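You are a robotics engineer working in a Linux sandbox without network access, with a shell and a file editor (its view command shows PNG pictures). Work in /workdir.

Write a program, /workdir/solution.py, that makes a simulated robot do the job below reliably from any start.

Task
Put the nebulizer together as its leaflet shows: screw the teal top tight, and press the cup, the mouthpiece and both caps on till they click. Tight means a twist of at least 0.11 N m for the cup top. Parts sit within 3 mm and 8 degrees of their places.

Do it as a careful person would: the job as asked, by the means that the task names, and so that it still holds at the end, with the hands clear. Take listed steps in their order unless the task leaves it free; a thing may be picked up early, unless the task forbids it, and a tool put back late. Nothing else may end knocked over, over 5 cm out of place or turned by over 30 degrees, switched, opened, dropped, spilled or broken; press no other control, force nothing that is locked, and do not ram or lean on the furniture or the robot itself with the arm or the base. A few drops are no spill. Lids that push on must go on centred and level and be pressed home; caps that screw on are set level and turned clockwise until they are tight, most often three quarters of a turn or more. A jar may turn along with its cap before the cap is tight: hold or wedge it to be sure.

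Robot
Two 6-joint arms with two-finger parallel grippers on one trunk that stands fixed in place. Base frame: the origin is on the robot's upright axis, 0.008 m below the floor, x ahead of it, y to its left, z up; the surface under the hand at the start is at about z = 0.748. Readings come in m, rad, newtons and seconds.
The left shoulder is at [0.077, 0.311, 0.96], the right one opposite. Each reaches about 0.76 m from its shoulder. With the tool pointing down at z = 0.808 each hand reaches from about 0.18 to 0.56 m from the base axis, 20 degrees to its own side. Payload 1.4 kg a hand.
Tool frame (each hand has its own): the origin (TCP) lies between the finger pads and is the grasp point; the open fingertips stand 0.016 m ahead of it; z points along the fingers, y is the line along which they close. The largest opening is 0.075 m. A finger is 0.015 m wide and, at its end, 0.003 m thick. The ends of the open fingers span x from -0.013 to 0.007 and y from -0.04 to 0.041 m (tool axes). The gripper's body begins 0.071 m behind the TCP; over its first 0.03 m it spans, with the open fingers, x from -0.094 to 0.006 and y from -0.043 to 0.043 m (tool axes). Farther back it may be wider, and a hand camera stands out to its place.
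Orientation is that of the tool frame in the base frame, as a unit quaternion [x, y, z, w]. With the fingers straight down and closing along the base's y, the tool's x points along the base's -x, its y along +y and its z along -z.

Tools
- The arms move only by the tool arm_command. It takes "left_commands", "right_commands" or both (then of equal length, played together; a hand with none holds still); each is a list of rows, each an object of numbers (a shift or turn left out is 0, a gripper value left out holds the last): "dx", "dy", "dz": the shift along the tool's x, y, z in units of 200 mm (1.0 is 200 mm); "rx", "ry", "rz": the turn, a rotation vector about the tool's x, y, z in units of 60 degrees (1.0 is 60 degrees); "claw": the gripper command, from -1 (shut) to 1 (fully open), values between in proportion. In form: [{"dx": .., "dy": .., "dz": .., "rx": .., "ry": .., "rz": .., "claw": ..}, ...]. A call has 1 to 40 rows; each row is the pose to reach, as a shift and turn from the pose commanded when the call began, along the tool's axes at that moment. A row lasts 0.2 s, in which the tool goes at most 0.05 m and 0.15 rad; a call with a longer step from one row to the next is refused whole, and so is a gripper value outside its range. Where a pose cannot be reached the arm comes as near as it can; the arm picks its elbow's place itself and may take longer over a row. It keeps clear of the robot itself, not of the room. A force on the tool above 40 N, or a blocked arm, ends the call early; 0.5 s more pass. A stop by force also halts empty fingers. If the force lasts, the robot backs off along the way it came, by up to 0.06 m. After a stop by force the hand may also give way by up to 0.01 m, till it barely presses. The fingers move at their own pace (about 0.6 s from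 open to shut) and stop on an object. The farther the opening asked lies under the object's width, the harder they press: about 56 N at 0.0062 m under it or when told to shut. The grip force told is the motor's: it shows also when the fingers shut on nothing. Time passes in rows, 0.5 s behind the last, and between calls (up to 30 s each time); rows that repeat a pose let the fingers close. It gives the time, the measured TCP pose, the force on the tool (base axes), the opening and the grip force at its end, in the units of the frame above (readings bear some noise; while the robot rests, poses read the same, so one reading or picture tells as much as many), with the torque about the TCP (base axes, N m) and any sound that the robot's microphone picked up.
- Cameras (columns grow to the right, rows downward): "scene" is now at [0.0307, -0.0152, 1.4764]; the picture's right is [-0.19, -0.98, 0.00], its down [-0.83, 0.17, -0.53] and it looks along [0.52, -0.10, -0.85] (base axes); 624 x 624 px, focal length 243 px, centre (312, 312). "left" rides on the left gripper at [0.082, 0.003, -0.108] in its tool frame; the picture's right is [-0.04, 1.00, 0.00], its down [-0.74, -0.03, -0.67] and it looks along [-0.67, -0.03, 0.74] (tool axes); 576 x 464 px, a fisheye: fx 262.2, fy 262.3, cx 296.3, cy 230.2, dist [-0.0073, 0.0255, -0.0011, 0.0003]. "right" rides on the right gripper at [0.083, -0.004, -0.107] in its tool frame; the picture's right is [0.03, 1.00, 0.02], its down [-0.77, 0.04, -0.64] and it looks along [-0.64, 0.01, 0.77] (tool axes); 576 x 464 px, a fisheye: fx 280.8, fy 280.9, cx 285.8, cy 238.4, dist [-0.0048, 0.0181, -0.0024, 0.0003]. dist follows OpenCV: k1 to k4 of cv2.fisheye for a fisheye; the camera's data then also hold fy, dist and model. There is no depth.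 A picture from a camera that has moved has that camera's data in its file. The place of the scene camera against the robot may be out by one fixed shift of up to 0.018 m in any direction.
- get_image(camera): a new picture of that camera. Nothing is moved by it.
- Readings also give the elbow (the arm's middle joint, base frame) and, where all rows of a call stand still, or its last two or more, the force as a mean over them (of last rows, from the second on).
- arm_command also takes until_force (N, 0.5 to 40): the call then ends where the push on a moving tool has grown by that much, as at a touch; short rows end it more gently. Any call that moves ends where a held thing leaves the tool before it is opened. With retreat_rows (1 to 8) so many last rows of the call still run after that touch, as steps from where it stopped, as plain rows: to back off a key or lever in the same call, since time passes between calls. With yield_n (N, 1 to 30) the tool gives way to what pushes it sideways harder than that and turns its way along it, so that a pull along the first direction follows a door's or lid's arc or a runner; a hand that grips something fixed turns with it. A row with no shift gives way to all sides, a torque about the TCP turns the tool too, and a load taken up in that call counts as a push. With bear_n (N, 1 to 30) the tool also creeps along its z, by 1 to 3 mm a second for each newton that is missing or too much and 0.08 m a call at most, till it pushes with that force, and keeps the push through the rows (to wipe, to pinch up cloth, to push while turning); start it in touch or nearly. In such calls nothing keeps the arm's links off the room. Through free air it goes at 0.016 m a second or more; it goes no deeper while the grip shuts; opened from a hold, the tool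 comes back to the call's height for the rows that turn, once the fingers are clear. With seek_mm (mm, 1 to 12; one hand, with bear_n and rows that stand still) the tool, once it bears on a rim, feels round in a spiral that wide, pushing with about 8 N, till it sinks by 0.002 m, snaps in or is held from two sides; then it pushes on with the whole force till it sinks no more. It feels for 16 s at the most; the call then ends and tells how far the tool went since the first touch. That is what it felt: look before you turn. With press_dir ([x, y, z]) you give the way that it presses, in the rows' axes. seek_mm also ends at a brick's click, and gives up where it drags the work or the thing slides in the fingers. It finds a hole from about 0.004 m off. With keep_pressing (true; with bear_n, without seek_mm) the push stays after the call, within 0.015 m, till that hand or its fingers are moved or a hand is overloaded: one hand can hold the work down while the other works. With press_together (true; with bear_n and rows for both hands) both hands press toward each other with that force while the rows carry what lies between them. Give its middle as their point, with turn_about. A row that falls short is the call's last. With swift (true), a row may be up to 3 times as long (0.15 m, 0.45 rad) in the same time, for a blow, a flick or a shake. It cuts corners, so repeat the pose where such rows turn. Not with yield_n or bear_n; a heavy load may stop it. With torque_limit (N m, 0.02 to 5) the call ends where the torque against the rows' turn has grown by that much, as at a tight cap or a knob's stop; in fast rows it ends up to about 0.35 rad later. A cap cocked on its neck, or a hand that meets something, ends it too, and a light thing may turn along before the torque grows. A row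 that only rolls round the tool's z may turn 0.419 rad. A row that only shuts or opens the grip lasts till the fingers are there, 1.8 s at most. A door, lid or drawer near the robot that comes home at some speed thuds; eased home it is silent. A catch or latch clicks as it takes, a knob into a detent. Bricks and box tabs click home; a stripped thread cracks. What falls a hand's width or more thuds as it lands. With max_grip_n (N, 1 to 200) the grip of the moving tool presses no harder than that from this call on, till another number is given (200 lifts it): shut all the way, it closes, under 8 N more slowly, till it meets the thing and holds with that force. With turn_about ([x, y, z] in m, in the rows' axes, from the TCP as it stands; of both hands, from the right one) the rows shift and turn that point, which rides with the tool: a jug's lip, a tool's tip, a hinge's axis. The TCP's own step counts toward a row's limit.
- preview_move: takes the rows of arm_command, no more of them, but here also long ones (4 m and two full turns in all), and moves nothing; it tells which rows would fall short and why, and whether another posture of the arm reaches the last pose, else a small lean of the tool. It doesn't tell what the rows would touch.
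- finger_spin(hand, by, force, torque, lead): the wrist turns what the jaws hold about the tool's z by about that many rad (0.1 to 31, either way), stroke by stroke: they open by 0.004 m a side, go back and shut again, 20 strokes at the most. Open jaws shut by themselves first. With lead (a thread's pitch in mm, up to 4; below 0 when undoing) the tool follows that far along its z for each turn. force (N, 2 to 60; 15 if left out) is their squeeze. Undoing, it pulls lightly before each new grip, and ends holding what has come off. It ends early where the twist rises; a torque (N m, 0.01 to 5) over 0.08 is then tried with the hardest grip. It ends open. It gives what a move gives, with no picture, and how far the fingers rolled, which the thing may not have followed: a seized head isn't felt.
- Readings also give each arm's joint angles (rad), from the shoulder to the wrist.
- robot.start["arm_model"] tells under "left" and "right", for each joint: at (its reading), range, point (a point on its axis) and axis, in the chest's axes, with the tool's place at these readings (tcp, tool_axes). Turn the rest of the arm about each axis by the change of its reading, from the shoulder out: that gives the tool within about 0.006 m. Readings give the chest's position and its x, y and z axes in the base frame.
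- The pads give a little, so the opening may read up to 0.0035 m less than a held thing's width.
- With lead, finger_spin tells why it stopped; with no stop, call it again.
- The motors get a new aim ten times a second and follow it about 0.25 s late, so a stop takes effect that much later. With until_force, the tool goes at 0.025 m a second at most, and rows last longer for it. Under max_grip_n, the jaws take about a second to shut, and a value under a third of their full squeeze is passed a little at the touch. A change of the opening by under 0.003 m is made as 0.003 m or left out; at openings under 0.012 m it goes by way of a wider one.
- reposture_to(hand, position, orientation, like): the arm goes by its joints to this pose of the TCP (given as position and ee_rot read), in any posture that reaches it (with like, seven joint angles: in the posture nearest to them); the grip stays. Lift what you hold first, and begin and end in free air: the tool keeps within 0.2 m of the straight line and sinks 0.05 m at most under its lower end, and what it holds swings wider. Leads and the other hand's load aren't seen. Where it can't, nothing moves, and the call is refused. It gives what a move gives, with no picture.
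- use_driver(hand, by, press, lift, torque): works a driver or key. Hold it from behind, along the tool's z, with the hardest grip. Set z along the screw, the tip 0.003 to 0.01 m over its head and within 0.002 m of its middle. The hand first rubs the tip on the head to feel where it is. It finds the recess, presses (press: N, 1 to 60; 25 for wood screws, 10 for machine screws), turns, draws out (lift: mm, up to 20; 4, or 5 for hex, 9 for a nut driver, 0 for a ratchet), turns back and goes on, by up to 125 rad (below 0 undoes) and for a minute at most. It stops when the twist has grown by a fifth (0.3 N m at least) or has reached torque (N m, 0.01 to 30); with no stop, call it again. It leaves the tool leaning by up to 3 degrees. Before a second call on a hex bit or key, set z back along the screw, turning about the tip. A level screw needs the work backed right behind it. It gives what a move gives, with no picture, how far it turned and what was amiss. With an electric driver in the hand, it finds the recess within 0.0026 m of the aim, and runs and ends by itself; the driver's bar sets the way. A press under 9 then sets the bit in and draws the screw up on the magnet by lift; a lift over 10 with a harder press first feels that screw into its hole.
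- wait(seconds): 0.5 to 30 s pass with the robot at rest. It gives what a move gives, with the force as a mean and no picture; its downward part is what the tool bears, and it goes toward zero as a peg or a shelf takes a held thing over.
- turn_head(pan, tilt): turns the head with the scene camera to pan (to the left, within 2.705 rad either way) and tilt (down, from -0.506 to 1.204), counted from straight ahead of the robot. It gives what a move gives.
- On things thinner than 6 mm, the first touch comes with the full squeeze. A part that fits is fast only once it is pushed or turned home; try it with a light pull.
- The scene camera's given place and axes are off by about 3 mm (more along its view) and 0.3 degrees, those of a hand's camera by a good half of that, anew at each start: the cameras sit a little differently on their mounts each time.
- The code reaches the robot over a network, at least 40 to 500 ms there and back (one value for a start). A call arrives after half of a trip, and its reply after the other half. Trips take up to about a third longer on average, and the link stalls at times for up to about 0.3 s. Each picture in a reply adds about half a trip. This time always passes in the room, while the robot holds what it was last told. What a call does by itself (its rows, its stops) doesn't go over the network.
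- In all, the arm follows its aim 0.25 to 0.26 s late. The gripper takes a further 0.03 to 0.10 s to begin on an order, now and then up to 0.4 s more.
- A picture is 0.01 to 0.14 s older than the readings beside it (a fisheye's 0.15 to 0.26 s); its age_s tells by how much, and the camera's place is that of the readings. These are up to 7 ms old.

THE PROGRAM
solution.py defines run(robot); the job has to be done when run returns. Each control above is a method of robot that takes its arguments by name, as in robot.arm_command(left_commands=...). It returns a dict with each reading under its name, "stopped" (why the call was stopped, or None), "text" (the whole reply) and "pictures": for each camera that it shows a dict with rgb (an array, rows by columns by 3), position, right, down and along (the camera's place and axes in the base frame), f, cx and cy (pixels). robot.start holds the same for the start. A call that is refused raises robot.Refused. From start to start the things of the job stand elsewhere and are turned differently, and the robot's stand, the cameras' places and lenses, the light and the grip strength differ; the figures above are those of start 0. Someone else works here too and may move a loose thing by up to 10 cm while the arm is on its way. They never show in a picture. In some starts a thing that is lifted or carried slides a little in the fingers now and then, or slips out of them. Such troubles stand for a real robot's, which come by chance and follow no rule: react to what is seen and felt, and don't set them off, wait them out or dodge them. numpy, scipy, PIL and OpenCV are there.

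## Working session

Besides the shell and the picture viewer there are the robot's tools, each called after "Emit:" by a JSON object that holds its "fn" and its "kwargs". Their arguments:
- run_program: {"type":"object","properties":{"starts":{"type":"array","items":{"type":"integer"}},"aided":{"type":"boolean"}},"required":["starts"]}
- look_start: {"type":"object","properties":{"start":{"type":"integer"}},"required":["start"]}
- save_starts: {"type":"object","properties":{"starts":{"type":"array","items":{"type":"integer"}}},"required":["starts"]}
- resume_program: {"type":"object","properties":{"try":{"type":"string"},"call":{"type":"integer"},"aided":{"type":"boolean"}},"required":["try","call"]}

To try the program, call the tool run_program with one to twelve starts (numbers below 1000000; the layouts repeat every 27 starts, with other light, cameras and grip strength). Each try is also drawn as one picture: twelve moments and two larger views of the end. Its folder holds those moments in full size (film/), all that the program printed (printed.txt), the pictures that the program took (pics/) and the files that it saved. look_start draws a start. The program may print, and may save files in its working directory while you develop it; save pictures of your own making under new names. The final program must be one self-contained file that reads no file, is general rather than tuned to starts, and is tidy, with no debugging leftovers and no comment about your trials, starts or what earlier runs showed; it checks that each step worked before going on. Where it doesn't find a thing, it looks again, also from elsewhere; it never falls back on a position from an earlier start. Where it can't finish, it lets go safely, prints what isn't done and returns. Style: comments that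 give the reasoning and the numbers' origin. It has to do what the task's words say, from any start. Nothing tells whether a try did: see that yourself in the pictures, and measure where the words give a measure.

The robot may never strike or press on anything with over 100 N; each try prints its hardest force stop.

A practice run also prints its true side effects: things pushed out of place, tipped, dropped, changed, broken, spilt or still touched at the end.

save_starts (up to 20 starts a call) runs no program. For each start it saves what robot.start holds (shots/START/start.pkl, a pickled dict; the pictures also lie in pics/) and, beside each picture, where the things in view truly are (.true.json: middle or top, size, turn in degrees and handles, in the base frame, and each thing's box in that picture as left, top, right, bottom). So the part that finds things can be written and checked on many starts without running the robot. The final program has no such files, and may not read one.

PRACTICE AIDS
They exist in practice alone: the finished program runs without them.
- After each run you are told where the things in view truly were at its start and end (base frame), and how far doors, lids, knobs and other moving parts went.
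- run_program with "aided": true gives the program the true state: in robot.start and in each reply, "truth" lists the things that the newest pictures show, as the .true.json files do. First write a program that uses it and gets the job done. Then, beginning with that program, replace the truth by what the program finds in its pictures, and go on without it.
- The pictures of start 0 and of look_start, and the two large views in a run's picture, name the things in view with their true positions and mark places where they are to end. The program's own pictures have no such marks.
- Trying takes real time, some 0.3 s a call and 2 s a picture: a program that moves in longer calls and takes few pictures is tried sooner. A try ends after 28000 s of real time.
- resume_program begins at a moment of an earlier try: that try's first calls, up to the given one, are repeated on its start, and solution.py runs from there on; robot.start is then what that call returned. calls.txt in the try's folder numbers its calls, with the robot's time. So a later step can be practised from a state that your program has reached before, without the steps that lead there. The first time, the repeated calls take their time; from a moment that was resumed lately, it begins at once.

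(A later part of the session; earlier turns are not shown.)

```bash
cd /workdir; wc -l src/*.py dev/*.py; for s in 15 34 44; do echo == $s; grep -v '^ *$' runs/015_start$s/printed.txt | sed 's/  */ /g' | cut -c1-170 | tail -25; done
```

```text
   227 src/a_base.py
   133 src/b_shapes.py
   311 src/c_vision.py
   188 src/d_arm.py
   247 src/e_bench.py
   117 src/f_moves.py
    64 src/g_survey.py
    71 src/h_plans.py
   185 src/i_hands.py
    81 dev/S.py
    22 dev/an2.py
    13 dev/an3.py
    60 dev/cal1.py
    27 dev/cal2.py
    15 dev/crops.py
    34 dev/e1.py
    40 dev/e2.py
    33 dev/e3.py
    15 dev/e4.py
     9 dev/e5.py
     9 dev/e6.py
     6 dev/e7.py
    12 dev/ed.py
    11 dev/g1.py
    38 dev/g2.py
    16 dev/g3.py
    32 dev/g4.py
    61 dev/k0.py
    10 dev/lf.py
    15 dev/mont.py
    10 dev/q1.py
     5 dev/run_head.py
    49 dev/sh.py
    30 dev/t1.py
     7 dev/t1b.py
    20 dev/t2.py
     5 dev/t3.py
     8 dev/t4.py
    10 dev/t5.py
    22 dev/t6.py
    10 dev/t7.py
    12 dev/t8.py
    37 dev/tail.py
    51 dev/v0.py
  2378 total
== 15
[21] find air filter 0.44 [446.93 238.05 764.66]
[39] find cup top 0.32 [ 528.26 -327.46 770.48]
[39] find valve cap 0.5 [ 554.26 -133.7 759.99]
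[39] find mouthpiece 0.35 [ 577.6 -197.52 778.48]
[39] find medicine cup 0.39 [ 499.33 -138.73 782.47]
[40] == air filter left 14.0
[43] sight 0.26 tool [-0.53 0.6 1.3 0.04 0.09 -0.1 ] part [-0.27 0.05 -0. -0.52 -0.26 -0.01]
[49] sight 0.17 tool [-0.12 -0.57 0.45 0.1 -0.09 -0.01] part [ 0.18 -0.05 -0.06 -0.4 -0.52 -0.01]
[51] grip 14.3 20.59 11.6
[53] hold 0.21 [-0.04 1.26 0.76 -1.34 -1.1 0.12]
 !56 None ["left hand out of reach, approached as far as the arm can: row 18 (row 18: the arm can't take that pose from this posture; short by 0.006 m and 0.0 rad)"]
Traceback (most recent call last):
 File "solution.py", line 1569, in run
 try: _run(LOG)
 ~~~~^^^^^
 File "solution.py", line 1549, in run
 B.pick(p,B.things[n]);B.check_hold(p.arm);B.place(p)
 ~~~~~~~^^^
 File "solution.py", line 1517, in place
 self.travel(arm, tool_at(entry + 0.022))
 ~~~~~~~~~~~^^^^^^^^^^^^^^^^^^^^^^^^^^^^^
 File "solution.py", line 1160, in travel
 raise Trouble(f"the {arm.side} hand was stopped on its way")
<run_path>.Trouble: the left hand was stopped on its way
END calls 57 pics 23 cpu 37
== 34
[254] p15 [-1.1 -1.49 -2.59] tilt 0.08 lag [-42.04 -22.76 -69.65] F [ 0.4 0.6 17.8] TRUE -0.8 -0.6 foot 64.5 tilt 0 yaw -179
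[257] measure [0.34, 0.3, 0.57, 0.64] [-0.37 1.76 -0.48] [ 0.08 -0.07 -0.14] [ 0.14 -0.01 -0.11 0.01 1.43 0.01]
[257] m [-1. -0. 0.75] tilt 0.95 lag [ -1.84 1.09 -12.63] F [-5.6 -3.4 3.2] TRUE -0.8 -0.6 foot 64.5 tilt 0 yaw -179
[260] placed TRUE -0.8 -0.6 foot 64.5 tilt 0 yaw -179
[260] == mist baffle left 28.0
[263] sight 0.59 tool [-2.56 -1.24 0.3 0.22 -0.23 0.5 ] part [-0.96 0.2 0.35 -0.02 -0.07 -0.01]
[270] sight 0.38 tool [ 0.36 0.44 0.85 0.01 -0.16 -0.07] part [-1.05 0.29 0.24 -0.27 -0.84 0.07]
[274] grip 10.8 11.8 21.5
[276] hold 0.46 [ 0.29 0.17 -1.29 -0.67 -0.21 0.3 ]
Traceback (most recent call last):
 File "solution.py", line 1569, in run
 try: _run(LOG)
 ~~~~^^^^^
 File "solution.py", line 1549, in run
 B.pick(p,B.things[n]);B.check_hold(p.arm);B.place(p)
 ~~~~~~~^^^
 File "solution.py", line 1517, in place
 self.travel(arm, tool_at(entry + 0.022))
 ~~~~~~~~~~~^^^^^^^^^^^^^^^^^^^^^^^^^^^^^
 File "solution.py", line 1157, in travel
 way = self.route(arm, goal, arm.opening if opening is None else opening)
 File "solution.py", line 1151, in route
 raise Trouble(f"the {arm.side} hand has no free way")
<run_path>.Trouble: the left hand has no free way
END calls 279 pics 78 cpu 51
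== 44
[441] 620 -20 [ 0.21 -0.99 1.24] Tz 0.05 lag 13.6 TRUE -0.2 -0.7 foot 113.3 tilt 0 yaw -153 cup -62.0 -99.0
[443] 640 -40 [-0.01 -1.1 1.5 ] Tz 0.05 lag 6.5 TRUE -0.4 0.2 foot 112.3 tilt 0 yaw -173 cup -62.0 -99.0
[451] 660 40 [ 0.64 -1.78 0.49] Tz 0.04 lag 2.9 TRUE -0.2 -0.7 foot 112.3 tilt 0 yaw 168 cup -62.0 -99.0
[453] 680 20 [ 0.05 -1.35 0.59] Tz -0.05 lag 1.7 TRUE -0.2 -0.7 foot 112.3 tilt 0 yaw 148 cup -62.0 -99.0
[455] 700 0 [ 0.67 -1.55 1.12] Tz 0.06 lag 4.1 TRUE -0.2 -0.7 foot 112.3 tilt 0 yaw 129 cup -62.0 -99.0
[457] 720 -20 [ 0.33 -1.28 0.83] Tz 0.09 lag 3.1 TRUE -0.2 -0.7 foot 112.3 tilt 0 yaw 109 cup -62.0 -99.0
[459] 740 -40 [ 0.39 -1.1 0.89] Tz 0.01 lag 4.2 TRUE -0.2 -0.7 foot 112.3 tilt 0 yaw 89 cup -62.0 -99.0
[462] placed TRUE -0.2 -0.7 foot 112.3 tilt 0 yaw 89
[462] == mouthpiece right 21.0
Traceback (most recent call last):
 File "solution.py", line 1569, in run
 try: _run(LOG)
 ~~~~^^^^^
 File "solution.py", line 1549, in run
 B.pick(p,B.things[n]);B.check_hold(p.arm);B.place(p)
 ~~~~~~^^^^^^^^^^^^^^^
 File "solution.py", line 1392, in pick
 self.travel(arm, above @ part.pose @ plan.grasp, opening)
 ~~~~~~~~~~~^^^^^^^^^^^^^^^^^^^^^^^^^^^^^^^^^^^^^^^^^^^^^^
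 File "solution.py", line 1157, in travel
 way = self.route(arm, goal, arm.opening if opening is None else opening)
 File "solution.py", line 1151, in route
 raise Trouble(f"the {arm.side} hand has no free way")
<run_path>.Trouble: the right hand has no free way
END calls 464 pics 133 cpu 54
```

```bash
cd /workdir; cat src/a_base.py src/b_shapes.py
```

```text
"""Assemble the nebulizer.

The arms are soft and read their own pose some millimetres and degrees wrong,
so everything is measured by fitting the outlines of known solids to edges in
the pictures. The compressor serves as the target that calibrates both arms.
One hand carries a part, the other watches from the side while it is lined up.

Lengths are in metres unless a table says mm; poses are 4 x 4 matrices.
"""
import itertools
from dataclasses import dataclass

import cv2
import numpy as np
from numpy.linalg import inv, norm
from scipy.spatial import ConvexHull
from scipy.spatial.transform import Rotation

MM = 0.001
DEG = np.pi / 180
UP = np.array([0.0, 0.0, 1.0])


class Trouble(Exception):
    """A step did not work out; the text says why."""


# ------------------------------------------------------------------ geometry

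def unit(v):
    return v / (norm(v, axis=-1, keepdims=True) + 1e-15)


def frame(axes, origin=(0, 0, 0)):
    pose = np.eye(4)
    pose[:3, :3], pose[:3, 3] = axes, origin
    return pose


def shift(x=0.0, y=0.0, z=0.0):
    return np.array([[1, 0, 0, x], [0, 1, 0, y], [0, 0, 1, z], [0, 0, 0, 1.0]])


def rx(angle):
    c, s = np.cos(angle), np.sin(angle)
    return np.array([[1, 0, 0, 0], [0, c, -s, 0], [0, s, c, 0], [0, 0, 0, 1]])


def ry(angle):
    c, s = np.cos(angle), np.sin(angle)
    return np.array([[c, 0, s, 0], [0, 1, 0, 0], [-s, 0, c, 0], [0, 0, 0, 1]])


def rz(angle):
    c, s = np.cos(angle), np.sin(angle)
    return np.array([[c, -s, 0, 0], [s, c, 0, 0], [0, 0, 1, 0], [0, 0, 0, 1]])


def motion(six):
    """The pose for a shift and a rotation vector."""
    return frame(cv2.Rodrigues(np.array(six[3:], float))[0], six[:3])


def twist(pose):
    """The shift and rotation vector of a pose."""
    return np.r_[pose[:3, 3], Rotation.from_matrix(pose[:3, :3]).as_rotvec()]


def carry(pose, points):
    return points @ pose[:3, :3].T + pose[:3, 3]


def blend(start, end, share):
    """The pose that share of the straight way from start to end."""
    return start @ motion(share * twist(inv(start) @ end))


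def attitude(heading, pitch):
    """Tool pointing down, then raised by pitch toward the heading."""
    return rz(heading) @ ry(np.pi - pitch)


def bearing(v):
    return np.arctan2(v[1], v[0])


def wrap(angle):
    return (angle + np.pi) % (2 * np.pi) - np.pi


def angle_between(a, b):
    return np.arccos(np.clip(unit(a) @ unit(b), -1, 1))


def thinned(points, spacing):
    return points[np.unique((points / spacing).round(), axis=0, return_index=True)[1]]


class Link:
    """A pose on a parent link. A fit may move it; give holds the standard
    deviations (mm, then degrees) of that move along and about its own axes."""

    def __init__(self, local, parent=None, give=(0,) * 6):
        self.prior, self.parent = local, parent
        self.give = np.array(give) * np.repeat([MM, DEG], 3)
        self.moved = np.zeros(6)

    @property
    def local(self):
        return self.prior @ motion(self.moved * self.give) if self.moved.any() else self.prior

    @property
    def pose(self):
        return self.local if self.parent is None else self.parent.pose @ self.local

    def settle(self):
        self.prior, self.moved = self.local, np.zeros(6)

    def hangs_on(self, link):
        return self is link or (self.parent is not None and self.parent.hangs_on(link))


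# -------------------------------------------------------------------- solids

class Hulls:
    """A body made of convex pieces, for sight lines and clearances."""

    def __init__(self, clouds):
        planes = [np.unique(ConvexHull(c).equations.round(6), axis=0) for c in clouds]
        most = max(map(len, planes))
        self.planes = np.array([np.resize(p, (most, 4)) for p in planes], np.float32).transpose(1, 0, 2)
        self.pieces = clouds
        self.corners = np.vstack(clouds)
        self.low, self.high = self.corners.min(0), self.corners.max(0)
        self.middle = (self.low + self.high) / 2
        self.radius = norm(self.corners - self.middle, axis=1).max()

    def sides(self, points):
        """How far the points lie outside of each plane: plane x piece x point."""
        return self.planes[..., :3] @ points.T.astype(np.float32) + self.planes[..., 3:]

    def gap(self, points, most):
        """The clearance to the nearest of the points, counted up to most."""
        near = points[((points > self.low - most) & (points < self.high + most)).all(1)]
        return min(most, float(self.sides(near).max(0).min())) if len(near) else most

    def hides(self, points, eye, swell):
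        """Which sight lines from the eye to the points cross the swollen body."""
        at_point, at_eye = self.sides(points) - swell, self.sides(eye[None]) - swell
        fall = at_point - at_eye
        crossing = at_point / np.where(fall == 0, -1e-9, fall)
        enter = np.where(fall > 0, crossing, 0).max(0)
        leave = np.where(fall > 0, 1, crossing).min(0)
        return (np.maximum(enter, 0) < np.minimum(leave, 1)).any(0)


class Solid(Hulls):
    """A body of lofts: rings of points that run from its foot over its top."""

    SPACING = 3 * MM

    def __init__(self, *lofts, creases_above=-1.0):
        edges, clouds, skin = [], [], []
        for rings in lofts:
            ahead = np.roll(rings, -1, 1)
            normal = unit(np.cross(ahead[1:] - rings[:-1], rings[1:] - ahead[:-1]))
            rise = np.diff(rings, axis=0)
            for i in range(1, len(rise)):
                edges.append(np.stack([(rings[i] + ahead[i]) / 2, ahead[i] - rings[i],
                                       normal[i - 1], normal[i]], 1))
            for i, step in enumerate(rise):
                count = int(norm(step, axis=1).max() / self.SPACING + 0.99)
                rows = [rings[i] + step * (k + 0.5) / count for k in range(count)]
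                skin += rows + [rings[i + 1]]
                height = -step.mean(0) @ normal[0].mean(0)
                if height > 0.1 * MM:
                    clouds.append(np.vstack(rings[i:i + 2]))
                    edges += [np.stack([row, step / count, np.roll(normal[i], 1, 0), normal[i]], 1)
                              for row in rows]
        super().__init__(clouds)
        edges = np.vstack(edges)
        bend = (edges[:, 2] * edges[:, 3]).sum(1)
        self.points, self.along, self.face_a, self.face_b = edges[bend < 0.9999].transpose(1, 0, 2)
        self.sharp = (bend[bend < 0.9999] < np.cos(50 * DEG)) & (self.points[:, 2] > creases_above)
        self.skin = thinned(np.vstack(skin), self.SPACING)

    def outline(self, eye):
        """The edge samples seen from the eye, and which of them are rims
        against a background and not just creases."""
        to_eye = eye - self.points
        front_a, front_b = (to_eye * self.face_a).sum(1) > 0, (to_eye * self.face_b).sum(1) > 0
        rim = front_a != front_b
        seen = np.flatnonzero(rim | (self.sharp & front_a))
        seen = seen[~self.hides(self.points[seen], eye, -0.05 * MM)]
        return seen, rim[seen]


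def turned(profile, x=0.0, y=0.0):
    """The loft of a (radius, height) profile about an upright axis."""
    angles = np.arange(32) * np.pi / 16
    return np.array([np.c_[x + r * np.cos(angles), y + r * np.sin(angles), np.full(32, z)]
                     for r, z in [(0, profile[0][1])] + list(profile)])


def slab(half_x, half_y, corner, profile):
    """The loft of a rounded rectangle with an (inset, height) profile."""
    centres, outward = [], []
    signs = np.array([(1, 1), (-1, 1), (-1, -1), (1, -1), (1, 1)])
    for k in range(4):
        angles = (k + np.r_[np.linspace(0, 1, 6), np.ones(14)]) * np.pi / 2
        outward.append(np.c_[np.cos(angles), np.sin(angles)])
        centres.append(np.r_[[signs[k]] * 5, np.linspace(signs[k], signs[k + 1], 16)[:-1]])
    centres, outward = np.vstack(centres) * [half_x - corner, half_y - corner], np.vstack(outward)
    rings = [np.c_[centres + outward * (corner - inset), np.full(len(centres), z)] for inset, z in profile]
    return np.array([rings[0] * UP] + rings + [rings[-1] * UP])


def spout(sections):
    """The loft along -y of ellipses (distance, height, half width, half thickness)."""
    angles = np.arange(32) * np.pi / 16
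    closed = [sections[0][:2] + (0, 0)] + list(sections) + [sections[-1][:2] + (0, 0)]
    return np.array([np.c_[-a * np.sin(angles), np.full(32, -y), z + b * np.cos(angles)]
                     for y, z, a, b in closed])


def box(xs, ys, zs):
    return np.array(list(itertools.product(xs, ys, zs)), float)


# ---------------------------------------------------------------- the things
# Shapes are in mm, measured by fitting outlines to pictures. A set of parts is
# some percent larger or smaller as a whole; that scale is measured on the spot.

@dataclass(frozen=True)
class Kind:
    """What is known beforehand about a part. Heights count from its foot."""
    profile: tuple      # (radius, height) from the foot over the top
    height: float
    grips: tuple        # (radius, lowest, highest) of the walls it may be held by
    rests: tuple        # tilts in degrees, other than upright, at which it can lie
    colour: tuple       # log red/green, blue/green and brightness against a tray's floor
    socket: tuple       # where its axis belongs on the compressor
    seat: float         # the height of its foot over the table when it is home
    entry: float        # how far above that it first meets what takes it
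    clicks: bool = False
    spout: tuple = ()


FILTER_SOCKET, VIAL_SOCKET, CUP_SOCKET = (-56.1, 26.4), (-56.1, -27.7), (48.1, 8.3)
PLATE = 61.2        # height of the compressor's blue plate
FLOOR = 4.0         # height of a tray's floor

# In the leaflet's order. Its view from above has the spout toward the
# compressor's front, which is -y of both.
KINDS = {
    "air filter": Kind(
        profile=((9.7, 0.6), (9.7, 25.3), (0, 25.3)), height=26,
        grips=((10, 1, 25),), rests=(90,), colour=(0.03, -0.05, 0),
        socket=FILTER_SOCKET, seat=61, entry=13.5),
    "filter cap": Kind(
        profile=((17.05, 0.4), (17.05, 31.3), (0, 31.3)), height=32,
        grips=((17, 1, 31),), rests=(90,), colour=(0.02, -0.01, -0.45),
        socket=FILTER_SOCKET, seat=61, entry=26, clicks=True),
    "saline vial": Kind(
        profile=((6.7, 0.4), (6.7, 34.2), (2.9, 39.3), (0, 39.3)), height=50,
        grips=((7, 1, 34),), rests=(90,), colour=(0.3, 0.04, -0.3),
        socket=VIAL_SOCKET, seat=61, entry=13.5),
    "medicine cup": Kind(
        profile=((7.8, 0.3), (7.8, 15.9), (16.1, 15.9), (20, 21.8), (19.85, 55.8), (16.85, 55.8), (16.85, 22)),
        height=56, grips=((20, 22, 55),), rests=(90,), colour=(0.03, -0.01, 0.05),
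        socket=CUP_SOCKET, seat=65, entry=16, clicks=True),
    "mist baffle": Kind(
        profile=((7.7, 0.4), (7.7, 23.3), (14.1, 23.3), (14.1, 23.8), (5.8, 26.2), (5.8, 45.5), (0, 45.5)),
        height=46, grips=((6, 27, 45.5),), rests=(75, 111), colour=(-0.55, 0.45, -0.6),
        socket=CUP_SOCKET, seat=86, entry=16),
    "cup top": Kind(
        profile=((24.1, 0.2), (24.1, 12), (13.9, 27), (10.3, 27), (10.3, 41.6), (7.2, 41.6), (7.2, 30)),
        height=42, grips=((10.5, 28, 41.5), (24, 1, 12)), rests=(115, 180), colour=(-0.85, 0.03, -0.7),
        socket=CUP_SOCKET, seat=115.5, entry=5.5),
    "mouthpiece": Kind(
        profile=((14.05, 0.3), (14.05, 42.2), (10.4, 42.2), (10.4, 49.8), (7.5, 49.8), (7.5, 42)), height=50,
        grips=((14, 1, 42), (10.5, 42.5, 49.5)), rests=(90, -90), colour=(0.04, -0.04, -0.05),
        socket=CUP_SOCKET, seat=139, entry=14, clicks=True,
        spout=((8, 26.1, 8.8, 8.5), (56.2, 37.7, 13.55, 4.2))),
    "valve cap": Kind(
        profile=((14.4, 0.6), (14.4, 15.3), (0, 15.3)), height=16,
        grips=((14.5, 1, 15),), rests=(90,), colour=(-0.58, -0.48, -0.55),
        socket=CUP_SOCKET, seat=181, entry=8, clicks=True),
}

TRAYS = ("left tray", "right tray")
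# A tray's ring (x, y, outer radius, inner radius, top) and peg (x, y, radius, top).
STANDS = {"small stands": ((-42, 36, 10.1, 7.3, 13), (42, 36, 3.6, 18)),
          "large stands": ((-42, -34.4, 14.8, 9.3, 21), (42, 36.4, 10.1, 19))}


def part_solid(kind, scale):
    lofts = [turned(kind.profile)] + ([spout(kind.spout)] if kind.spout else [])
    solid = Solid(*(loft * scale * MM for loft in lofts))
    if kind.height > max(z for _, z in kind.profile) + 2:
        # The vial's flat tab may face any way: it counts as an obstacle only.
        tab = turned([(6, kind.height - 5), (6, kind.height)]).reshape(-1, 3)[::3]
        solid.skin = np.vstack([solid.skin, tab * scale * MM])
    return solid


def tube(x, y, outer, inner, foot, top):
    return turned([(outer, foot), (outer, top), (inner, top), (inner, top - 2)], x, y)


def tray_solid(scale):
    return Solid(slab(85, 74.6, 12, [(0, 0), (0, 7.5), (2, 7.5)])[:-1] * scale * MM)


def stands_solid(name, scale):
    (*ring, ring_top), (x, y, radius, top) = STANDS[name]
    lofts = tube(*ring, FLOOR, ring_top), turned([(radius, FLOOR), (radius, top), (0, top)], x, y)
    return Solid(*(loft * scale * MM for loft in lofts))


def compressor_solid(scale):
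    body = [(6.2, 7), (1.8, 8.8), (0, 13.2), (0, 46.3), (1.4, 51.6), (5.2, 55.4), (10.5, 56.8)]
    lofts = (slab(95, 65, 12, body), slab(83.6, 53.4, 13.1, [(0, 56.8), (0, PLATE)]),
             tube(*FILTER_SOCKET, 13.1, 10, PLATE, 74.6), tube(*VIAL_SOCKET, 11, 7.7, PLATE, 75),
             tube(*CUP_SOCKET, 16, 8.6, PLATE, 81))
    return Solid(*(loft * scale * MM for loft in lofts), creases_above=(PLATE + 1) * scale * MM)


# --------------------------------------------------------------- the gripper
# Tool axes, mm. A finger's sections: z, front x, back x, thickness.

FINGER = ((-50, 7, -74, 22.5), (-13, 7, -27, 7), (15.3, 6, -5.7, 2.6))
WIDEST = 0.075


def finger_loft(sign):
    rings = [np.array([(front, 0, z), (front, sign * thick, z), (back, sign * thick, z), (back, 0, z)])[::sign]
             for z, front, back, thick in FINGER]
    return np.array([[rings[0].mean(0)] * 4] + rings + [[rings[-1].mean(0)] * 4]) * MM


def finger_pieces(opening):
    pieces = []
    for sign in (1, -1):
        rings = finger_loft(sign)
        heel = np.array([(x, sign * y, z) for x, thick, z in ((-27, 7, -13), (-94, 16, -36), (-94, 25, -62), (7, 25, -62), (7, 22, -50))
                         for y in (0, thick)]) * MM
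        pieces += [piece + [0, sign * opening / 2, 0] for piece in (np.vstack(rings[2:4]), np.vstack([rings[2], heel]))]
    return pieces


def body_pieces():
    """The rail block and the motor behind it."""
    return [box((-96, 7), (-46, 46), (-80, -58)) * MM, np.vstack(turned([(36, -210), (36, -75)], x=-44)[1:, ::4]) * MM]


def camera_pieces(mount):
    """The camera, a 22 mm cube behind its lens, and its stalk."""
    camera = carry(mount, box((-14, 14), (-14, 14), (-28, 3)) * MM)
    return [camera, np.vstack([camera.mean(0) + box(*[(-6 * MM, 6 * MM)] * 3), box((-10,), (-6, 6), (-128, -110)) * MM])]
```

```bash
cd /workdir; cat src/c_vision.py src/d_arm.py
```

```text
# ------------------------------------------------------------------ pictures

def sample(image, pixels):
    """Bilinear samples of an image; zero outside of it."""
    count = pixels.size // 2
    rows = np.zeros((count // 256 + 1, 256, 2), np.float32)
    rows.reshape(-1, 2)[:count] = pixels.reshape(-1, 2)
    values = cv2.remap(image, rows, None, cv2.INTER_LINEAR).reshape(rows.size // 2, -1)
    return values[:count].reshape(pixels.shape[:-1] + image.shape[2:])


class Thing:
    """A solid at a place."""

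    def __init__(self, name, solid, link):
        self.name, self.solid, self.link = name, solid, link

    @property
    def pose(self):
        return self.link.pose

    @property
    def middle(self):
        return carry(self.pose, self.solid.middle)

    def hinge(self, give):
        """Let fits move it about its middle, with this give in the room's axes."""
        pivot = Link(shift(*self.middle), give=give)
        self.link = Link(inv(pivot.pose) @ self.pose, pivot)
        return pivot

    def fix(self):
        self.link = Link(self.pose)


class View:
    """A picture with its lens and the link of its camera."""

    def __init__(self, picture):
        self.rgb = picture["rgb"]
        self.lab = cv2.GaussianBlur(cv2.cvtColor(self.rgb.astype(np.float32) / 255, cv2.COLOR_RGB2Lab), (0, 0), 0.6)
        axes = Rotation.from_matrix(np.array([picture[k] for k in ("right", "down", "along")]).T)
        self.told = frame(axes.as_matrix(), picture["position"])
        self.link = Link(self.told)
        self.focal = np.array([picture["f"], picture.get("fy", picture["f"])])
        self.centre = np.array([picture["cx"], picture["cy"]])
        self.dist = picture["dist"] if picture.get("model") == "fisheye" else None
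        self.smooth = cv2.GaussianBlur(self.rgb.astype(np.float32), (0, 0), 1.0)
        self.grey = np.log([200.0] * 3)
        self.blockers = []
        self.free = np.zeros(self.rgb.shape[:2], np.float32)
        self.free[4:-4, 4:-4] = 1
        if self.dist is not None:
            rows, columns = np.indices(self.free.shape)
            # The fisheye's image circle ends at least 1.1 focal lengths out.
            self.free *= np.hypot(columns - self.centre[0], rows - self.centre[1]) < 1.07 * self.focal[0]

    def stretch(self, angle):
        return np.polyval(np.r_[self.dist[::-1], 1], angle * angle)

    def project(self, points):
        local = carry(inv(self.link.pose), points)
        if self.dist is None:
            return local[..., :2] / np.maximum(local[..., 2:], MM) * self.focal + self.centre
        aside = np.hypot(local[..., 0], local[..., 1]) + 1e-12
        angle = np.arctan2(aside, local[..., 2])
        return local[..., :2] * (angle * self.stretch(angle) / aside)[..., None] * self.focal + self.centre

    def on_level(self, pixels, height):
        """Where the rays through the pixels meet a level plane."""
        flat = (pixels - self.centre) / self.focal
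        rays = np.c_[flat, np.ones(len(flat))]
        if self.dist is not None:
            angle = bent = norm(flat, axis=1)
            for _ in range(8):
                angle = bent / self.stretch(angle)
            rays = np.c_[unit(flat) * np.sin(angle)[:, None], np.cos(angle)]
        pose = self.link.pose
        rays = rays @ pose[:3, :3].T
        return pose[:3, 3] + rays * (height - pose[2, 3]) / np.minimum(rays[:, 2:], -1e-3)

    def shows(self, points, others=()):
        """Which points are in the picture and behind neither a hand nor one of the others."""
        seen = sample(self.free, self.project(points)) > 0.99
        eye = self.link.pose[:3, 3]
        sight = unit(points - eye)
        for other, swell in [(other, 0.3 * MM) for other in others if other.name not in TRAYS] + self.blockers:
            back = inv(other.pose)
            to_middle = other.middle - eye
            near = seen & (to_middle @ to_middle - (sight @ to_middle) ** 2 < (other.solid.radius + swell) ** 2)
            if near.any():
                seen[near] = ~other.solid.hides(carry(back, points[near]), carry(back, eye), swell)
        return seen

    def tints(self, pixels):
        """Log red/green, blue/green and brightness, against this camera's grey."""
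        red, green, blue = np.moveaxis(np.log(sample(self.smooth, pixels) + 10) - self.grey, -1, 0)
        return np.stack([red - green, blue - green, (red + green + blue) / 3], -1)


class Outline:
    """What a view should show of a thing's edges, and what it does show there."""

    STEP = 0.25     # px between samples across an edge
    HALF = 3.0      # the Lab contrast that counts as half an edge: a few times the grain

    def __init__(self, view, thing, others=()):
        self.view, self.thing = view, thing
        pose, eye = thing.pose, view.link.pose[:3, 3]
        index, rim = thing.solid.outline(carry(inv(pose), eye))
        points = carry(pose, thing.solid.points[index])
        seen = view.shows(points, [other for other in others if other.name != thing.name])
        sight = unit(points - eye)
        along = thing.solid.along[index] @ pose[:3, :3].T
        pixel = norm(points - eye, axis=1, keepdims=True) / view.focal[0]
        across = np.cross(sight, along) / pixel
        # Samples under 3 px apart tell less than one measurement each.
        weight = np.minimum(norm(across, axis=1) / 3, 1) * np.where(rim, 1, 0.4)
        outward = (thing.solid.face_a + thing.solid.face_b)[index] @ pose[:3, :3].T
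        across = unit(across) * np.where((across * outward).sum(1, keepdims=True) < 0, -1, 1)
        self.share = weight[seen].sum() / (weight.sum() + 1e-9)
        self.index, self.rim, self.weight, self.points = index[seen], rim[seen], weight[seen], points[seen]
        self.slope = (across / pixel)[seen]
        self.pixels = view.project(self.points)
        self.across = view.project((points + across * pixel)[seen]) - self.pixels
        self.along = unit(view.project((points + along / 10)[seen]) - self.pixels)

    def colours(self, offsets):
        """Lab colours at these distances (px) outside of each sample."""
        line = self.pixels[:, None] + self.across[:, None] * np.asarray(offsets)[:, None]
        return sum(sample(self.view.lab, line + k * self.along[:, None]) for k in (-1.2, 0, 1.2)) / 3

    def edges(self, reach, half=HALF):
        """Offsets up to reach px, and for each sample the strength (0 to 1)
        of the edge that peaks at each offset."""
        count = int(reach / self.STEP)
        offsets = np.arange(-count - 4, count + 5) * self.STEP
        colours = self.colours(offsets)
        contrast = norm(colours[:, 6:] - colours[:, :-6], axis=2)
        contrast = cv2.GaussianBlur(contrast, (7, 1), 1.5, borderType=cv2.BORDER_REPLICATE)
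        inner = contrast[:, 1:-1]
        peak = (inner >= contrast[:, :-2]) & (inner > contrast[:, 2:])
        # Sharpening leaves a weak echo beside a strong edge.
        peak &= inner > 0.4 * cv2.dilate(contrast, np.ones((1, 21)))[:, 1:-1]
        return offsets[4:-4], peak * inner ** 2 / (inner ** 2 + half ** 2) * (0.7 + 0.3 * inner / (inner + 15))

    def nearest(self, reach):
        """The offset and the strength of the likeliest edge at each sample."""
        offsets, strength = self.edges(reach)
        strength = strength * np.exp(-(offsets / reach) ** 2 * 2)
        return offsets[strength.argmax(1)], strength.max(1)

    def support(self):
        """How well edges back the outline: about 0.1 on a bare top, 0.6 on the thing."""
        return float(self.nearest(2.0)[1] @ self.weight / self.weight.sum()) if self.weight.sum() > 2 else 0.0

    def salience(self):
        """By how much the outline has more edges than lines 4 and 7 px beside it.
        Print and clutter have edges everywhere, and score about nothing."""
        offsets, strength = self.edges(9, self.HALF / 2)
        on, *beside = (self.weight @ (strength * np.exp(-(offsets - at) ** 2 / 2)).max(1) for at in (0, -7, -4, 4, 7))
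        return (on - np.mean(beside)) / (self.weight.sum() + 2)

    def jacobian(self, links):
        """The px that each sample moves across its edge per unit of each link's give."""
        blocks = []
        for link in links:
            sign = self.thing.link.hangs_on(link) - self.view.link.hangs_on(link)
            pose = link.pose
            lever = np.cross(self.points - pose[:3, 3], self.slope)
            blocks.append(sign * np.c_[self.slope @ pose[:3, :3], lever @ pose[:3, :3]] * link.give)
        return np.hstack(blocks)


def outlines(views, things, others):
    found = (Outline(view, thing, others) for view in views for thing in things)
    return [outline for outline in found if len(outline.points) > 2]


def snap(link, views, things, others, reach=12):
    """Move a link to where the things' outlines meet the most edges. Trying
    many moves at once avoids being caught by the nearest wrong edge."""
    lines = outlines(views, things, others)
    if not lines:
        return
    jacobian = np.vstack([line.jacobian([link]) for line in lines]) / Outline.STEP
    strength = np.vstack([line.edges(reach)[1] * line.weight[:, None] for line in lines]).astype(np.float32)
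    strength = np.pad(strength, ((0, 0), (12, 12)))
    rows, last = np.arange(len(strength)), strength.shape[1] - 1
    draws = np.random.default_rng(0)
    moves = np.zeros((1, 6))
    for spread, blur in ((1.3, 1.5), (0.4, 1.0), (0.15, 0.7), (0.06, 0.7)):
        bell = np.exp(-0.5 * (np.arange(-11, 12) * Outline.STEP / blur) ** 2)
        field = np.max([np.roll(strength, k - 11, 1) * b for k, b in enumerate(bell)], 0)
        moves = np.r_[moves, np.resize(moves, (1000, 6)) + spread * draws.normal(size=(1000, 6)) * (link.give > 0)]
        columns = np.clip(moves @ jacobian.T + last / 2 + 0.5, 0, last).astype(int)
        score = field[rows, columns].sum(1) - 0.5 * ((moves + link.moved) ** 2).sum(1)
        moves = moves[np.argsort(-score)[:12]]
    link.moved = link.moved + moves[0]


def refine(links, views, things, others, reaches=(3.0, 2.0, 1.5)):
    """Least squares of the links on the nearest edges. Returns what the edges
    alone tell about the links, as an information matrix in units of give."""
    size = 6 * len(links)
    for reach in reaches:
        information, pull = np.zeros((size, size)), -np.concatenate([link.moved for link in links])
        for line in outlines(views, things, others):
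            offset, strength = line.nearest(reach)
            jacobian = line.jacobian(links)
            weighted = jacobian.T * (line.weight * strength)
            information += weighted @ jacobian
            pull += weighted @ offset
        step = np.linalg.solve(information + np.eye(size), pull)
        for link, part in zip(links, step.reshape(-1, 6)):
            link.moved = link.moved + part
    return information


def grid(centre, span, step):
    """A square of places: rows run along x, columns along y."""
    line = np.arange(-int(span / step), int(span / step) + 1) * step
    return np.stack(np.meshgrid(centre[0] + line, centre[1] + line, indexing="ij"), -1)


def at_height(places, height):
    return np.concatenate([places, np.full(places.shape[:-1] + (1,), height)], -1)


class EdgeMap:
    """A view laid onto a level plane, as the strength of edges in 12 directions.
    There, every edge of a solid moves in proportion to the solid."""

    HIDDEN = 0.2    # what an unseen edge counts: more than clutter, less than a match

    def __init__(self, view, centre, span, level, step, others):
        self.eye, self.level, self.step = view.link.pose[:3, 3], level, step
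        points = at_height(grid(centre, span, step), level)
        self.corner, self.size = points[0, 0, :2], len(points)
        coarse = points[::4, ::4]
        seen = view.shows(coarse.reshape(-1, 3), others).reshape(coarse.shape[:2]).astype(np.float32)
        seen = cv2.resize(seen, points.shape[:2]) > 0.99
        image = cv2.GaussianBlur(sample(view.lab, view.project(points)), (0, 0), 1.0)
        dx, dy = (cv2.Sobel(image, -1, *way, scale=1 / 8) for way in ((0, 1), (1, 0)))
        xx, xy, yy = (cv2.GaussianBlur((a * b).sum(2), (0, 0), 0.8) for a, b in ((dx, dx), (dx, dy), (dy, dy)))
        double = np.arange(12, dtype=np.float32)[:, None, None] * np.float32(np.pi / 6)
        agreement = ((yy - xx) * np.cos(double) - 2 * xy * np.sin(double)) / (xx + yy + 1.0)
        self.field = np.where(seen, np.maximum(agreement, -0.3), np.float32(self.HIDDEN)).ravel()

    def score(self, solid, rest, places):
        """How well the solid's outline meets edges at each of some close places."""
        middle = np.r_[places.mean(0), 0]
        index, rim = solid.outline(carry(inv(rest), self.eye - middle))
        rays = carry(rest, solid.points[index]) + middle - self.eye
        along = solid.along[index] @ rest[:3, :3].T
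        length = np.cumsum(norm(np.cross(unit(rays), along), axis=1) * np.where(rim, 1, 0.4))
        chosen = np.searchsorted(length, (np.arange(48) + 0.5) / 48 * length[-1])
        rays, along = rays[chosen], along[chosen]
        along = along - rays * along[:, 2:] / rays[:, 2:]
        cell = np.round(bearing(along.T) * 12 / np.pi).astype(int) % 12
        spread = (self.level - self.eye[2]) / rays[:, 2] / self.step
        for axis in (0, 1):
            at = ((places[:, axis, None] - middle[axis] + rays[:, axis]) * spread
                  + (self.eye[axis] - self.corner[axis]) / self.step + 0.5)
            cell = cell * self.size + np.clip(at, 0, self.size - 1).astype(int)
        return self.field[cell].mean(1)


def likeness(tints, colour):
    """0 to 1. Shade and glare change brightness and saturation much, hue little."""
    hue = np.array(colour[:2])
    miss = tints[..., :2] - hue
    paler = miss @ unit(hue)
    strong = norm(hue)
    return np.exp(-0.5 * ((paler / (0.07 + 0.35 * strong)) ** 2
                          + np.maximum((miss ** 2).sum(-1) - paler ** 2, 0) / (0.07 + 0.12 * strong) ** 2
                          + ((tints[..., 2] - colour[2]) / 0.35) ** 2))


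def search(solid, colour, rests, views, centre, span, step, others, keep=6):
    """The likeliest poses of a solid: one of the rests, shifted to near the centre."""
    level = np.mean([carry(rest, solid.middle)[2] for rest in rests])
    places = grid(centre, span, step).reshape(-1, 2)
    points = at_height(places, level)
    if colour:
        seen = np.array([view.shows(points, others) for view in views])
        alike = np.array([likeness(view.tints(view.project(points)), colour) > 0.03 for view in views])
        places = places[2 * (seen & alike).sum(0) >= np.maximum(seen.sum(0), 1)]
    if not len(places):
        return []
    low, high = places.min(0), places.max(0)
    maps = [EdgeMap(view, (low + high) / 2, (high - low).max() / 2 + solid.radius + 0.06, level, step / 2, others)
            for view in views]
    tile = np.unique((places - low) // (30 * step), axis=0, return_inverse=True)[1].ravel()
    found = []
    for close in (places[tile == k] for k in range(tile.max() + 1)):
        for rest in rests:
            score = sum(edges.score(solid, rest, close) for edges in maps)
            for _ in range(2):
                best = close[score.argmax()]
                found.append((score.max(), shift(*best) @ rest))
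                score[norm(close - best, axis=1) < 6 * step] = -9
    poses = []
    for _, pose in sorted(found, key=lambda pair: -pair[0]):
        if all(norm(carry(pose - other, solid.skin[::20]), axis=1).max() > 5 * step for other in poses):
            poses.append(pose)
            if len(poses) == keep:
                break
    return poses


# ------------------------------------------------------------------ the arms

class Arm:
    """One arm's geometry, its readings, and its rows of commands."""

    # From the robot's arm model, reduced to a planar arm with a two-axis wrist.
    UPPER, FORE, KINK, WRIST = 0.264, np.hypot(0.06, 0.245), np.arctan2(0.06, 0.245), 0.074
    TOOL = shift(0.044, 0, 0.1664)
    LOWEST = np.array([-2.58, -1.53, 0.42, -1.53, 0.04, -2.05])
    HIGHEST = np.array([3.01, 2.05, 3.05, 1.53, 3.10, 2.05])
    USUAL = np.array([0.3, 0.7, 1.3, 0.7, 1.57, 0])
    # Joint stiffness in N m/rad, from pressing on the table.
    STIFFNESS = np.array([80, 80, 80, 12, 12, 12])
    NIMBLE = np.array([0.2, 0.5, 0.5, 1, 1, 0.3])
    # Why the tool is not where it is read, as standard deviations: each joint's
    # offset, sag and gain, then the poses of the arm's base and of the hand.
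    ERRORS = np.r_[0.015, 0.02, 0.02, 0.04, 0.03, 0.04, [0.03] * 3, [0.1] * 3, [0.006] * 6,
                   [0.003] * 3, [0.005] * 3, [0.002] * 3, [0.004] * 3]

    def __init__(self, robot, side):
        self.robot, self.side = robot, side
        self.mirror = 1 if side == "right" else -1
        self.base = shift(0.06, -0.3 * self.mirror, 0.96)
        self.correct_by(np.zeros(len(self.ERRORS)))
        self.note(robot.start)
        self.sent = self.read
        self.lens = View(robot.start["pictures"][side])
        self.mount = inv(self.read) @ self.lens.told
        self.held = None        # a Thing whose link is its pose in the tool's axes
        self.trim = np.eye(4)   # what the last picture added to the calibration hereabouts
        self.heard = ""
        self.grey = np.log([200.0] * 3)
        self.calibrated = False
        self.shapes = {}

    def note(self, reply):
        axes = Rotation.from_quat(reply[self.side + "_ee_rot"]).as_matrix()
        self.read = frame(axes, reply[self.side + "_position"])
        self.opening = reply[self.side + "_gripper_width"]
        self.force = np.array(reply.get(self.side + "_mean force", reply[self.side + "_contact_force"]))

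    def forward(self, q):
        lean = np.array([q[1], q[1] + q[2] - self.KINK, q[1] + q[2] + q[3]])
        lengths = [self.UPPER, self.FORE, self.WRIST]
        return (self.base @ rz(self.mirror * q[0]) @ shift(0.02 + np.sin(lean) @ lengths, 0, np.cos(lean) @ lengths)
                @ ry(lean[2]) @ rx(self.mirror * (q[4] - np.pi / 2)) @ rz(self.mirror * q[5]) @ self.TOOL)

    def inverse(self, pose):
        """The joint angles for a pose; a stretched elbow where it is too far."""
        wrist = carry(pose, -self.TOOL[:3, 3]) - self.base[:3, 3]
        swing = bearing(wrist)
        rest = rz(-swing) @ pose
        lean = np.arctan2(rest[0, 2], rest[2, 2]) % (2 * np.pi)
        rest = ry(-lean) @ rest
        out = np.hypot(wrist[0], wrist[1]) - 0.02 - self.WRIST * np.sin(lean)
        up = wrist[2] - self.WRIST * np.cos(lean)
        cosine = (out ** 2 + up ** 2 - self.UPPER ** 2 - self.FORE ** 2) / (2 * self.UPPER * self.FORE)
        elbow = np.arccos(min(1, max(-1, cosine)))
        shoulder = np.arctan2(out, up) - np.arctan2(self.FORE * np.sin(elbow), self.UPPER + self.FORE * np.cos(elbow))
        return np.array([self.mirror * swing, shoulder, elbow + self.KINK, lean - shoulder - elbow - self.KINK,
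                         np.pi / 2 + self.mirror * np.arctan2(-rest[1, 2], rest[2, 2]),
                         self.mirror * np.arctan2(-rest[0, 1], rest[0, 0])])

    def jacobian(self, q, point):
        """How a point of the tool moves with each joint."""
        here = carry(self.forward(q), point)
        return np.array([carry(self.forward(q + 1e-5 * step), point) - here for step in np.eye(6)]).T / 1e-5

    def true(self, read, errors=None):
        """Where the tool is when it is read at this pose."""
        offset, sag, gain, base, hand = (self.errors if errors is None else errors).reshape(5, 6)
        q = self.inverse(read)
        lever = self.jacobian(q, np.array([-0.04, 0, -0.13]))[2]
        bent = self.forward(q + offset + sag * lever + gain * (q - self.USUAL))
        return self.base @ motion(base) @ inv(self.base) @ bent @ motion(hand) @ inv(self.forward(q)) @ read

    def reading_for(self, pose):
        read = pose
        for _ in range(3):
            read = pose @ inv(self.trim @ self.true(read)) @ read
        return read

    @property
    def pose(self):
        return self.trim @ self.true(self.read)

    def correct_by(self, errors):
        self.errors = errors
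        self.stance = self.base @ motion(errors[18:24]) @ inv(self.base)

    def joints(self, pose):
        """Roughly what the joints read at a true pose."""
        return self.inverse(inv(self.stance) @ pose) - self.errors[:6]

    def pose_of(self, joints):
        return self.stance @ self.forward(joints + self.errors[:6])

    def ease(self, pose):
        """How far the joints stay from their ends at a true pose; below 0 it is out of reach."""
        q = self.joints(pose)
        return min((q - self.LOWEST).min(), (self.HIGHEST - q).min())

    def shape(self, opening, camera=True):
        key = round(opening / MM), camera
        if key not in self.shapes:
            self.shapes[key] = Hulls(finger_pieces(key[0] * MM) + body_pieces() + camera * camera_pieces(self.mount))
        return self.shapes[key]

    def skin(self, pose, opening):
        """Points about a centimetre apart all over the hand, as an obstacle."""
        shares = np.linspace(0, 1, 9)[:, None, None, None]
        points = np.vstack([(shares * piece + (1 - shares) * piece[:, None]).reshape(-1, 3)
                            for piece in self.shape(opening).pieces])
        return carry(pose, thinned(points, 0.01))

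    def play(self, commands, opening=None, pace=1.0, **options):
        """Send commands in the readings' terms, in rows of at most 40 mm and
        0.12 rad times the pace. Returns False if the robot cut the call short."""
        steps = []
        for start, end in zip([self.sent] + commands, commands):
            move = twist(inv(start) @ end)
            count = 1 + int(max(norm(move[:3]) / 0.04, norm(move[3:]) / 0.12) / pace)
            steps += [blend(start, end, (k + 1) / count) for k in range(count)]
        claw = {} if opening is None else {"claw": float(np.clip(2 * opening / WIDEST - 1, -1, 1))}
        for first in range(0, len(steps), 40):
            rows = [dict(zip(("dx", "dy", "dz", "rx", "ry", "rz"),
                             map(float, twist(inv(self.sent) @ step) / np.repeat([0.2, 60 * DEG], 3))), **claw)
                    for step in steps[first:first + 40]]
            reply = self.robot.arm_command(**{self.side + "_commands": rows}, **options)
            self.sent = steps[first:first + 40][-1]
            self.note(reply)
            self.heard += reply["text"]
            if reply["stopped"] or "as far as the arm can" in reply["text"]:
                self.sent = self.read
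                return False
        return True

    def reposture(self, read):
        """An absolute move, which also brings the commanded pose into step."""
        quaternion = Rotation.from_matrix(read[:3, :3]).as_quat()
        self.note(self.robot.reposture_to(hand=self.side, position=read[:3, 3].tolist(), orientation=quaternion.tolist()))
        self.sent = read

    @property
    def point(self):
        """What has to arrive, in the tool's axes: the foot of a held part, or else the TCP."""
        return self.held.pose[:3, 3] if self.held else np.zeros(3)

    def miss(self, goal):
        return carry(goal, self.point) - carry(self.pose, self.point)

    def wound(self, angles):
        """The last command with its joints turned further by these angles."""
        q = self.inverse(self.sent)
        return self.forward(q + angles) @ inv(self.forward(q)) @ self.sent

    def sidestep(self, across):
        """The command for a small level shift. The wrist does most of it: the
        big joints stick, and have play that their readings do not show."""
        slope = self.jacobian(self.inverse(self.read), self.point) * self.NIMBLE
        return self.wound(self.NIMBLE * (np.linalg.pinv(slope) @ np.r_[across, 0]))

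    def settle(self, goal, across=1.0 * MM, upright=1.5 * MM, tries=10):
        """Friction leaves the tool off its command, so correct until it is there."""
        for _ in range(tries):
            miss = self.miss(goal)
            if norm(miss[:2]) > 4 * MM or norm(twist(inv(goal) @ self.pose)[3:]) > 2 * DEG:
                command = shift(z=-0.3 * miss[2]) @ self.reading_for(goal) @ inv(self.read) @ self.sent
            elif norm(miss[:2]) > across or abs(miss[2]) > upright:
                command = shift(z=0.7 * miss[2] * (abs(miss[2]) > upright)) @ self.sidestep(0.8 * miss[:2])
            else:
                return
            # Free of contact the tool trails by 10 mm at the most.
            if norm((self.sent - self.read)[:3, 3]) > 0.02 or not self.play([command], pace=0.2):
                raise Trouble(f"the {self.side} hand is held up by something")

    def pushing(self, newtons):
        """The command that adds a straight downward push. A merely lower
        command would also push outward, as the wrist is soft."""
        return self.wound(-newtons * self.jacobian(self.inverse(self.read), self.point)[2] / self.STIFFNESS)

    def grip(self, newtons):
        self.play([self.sent] * 5, 0.0, max_grip_n=float(newtons))

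    def open(self, opening):
        self.play([self.sent] * 2, opening)
```

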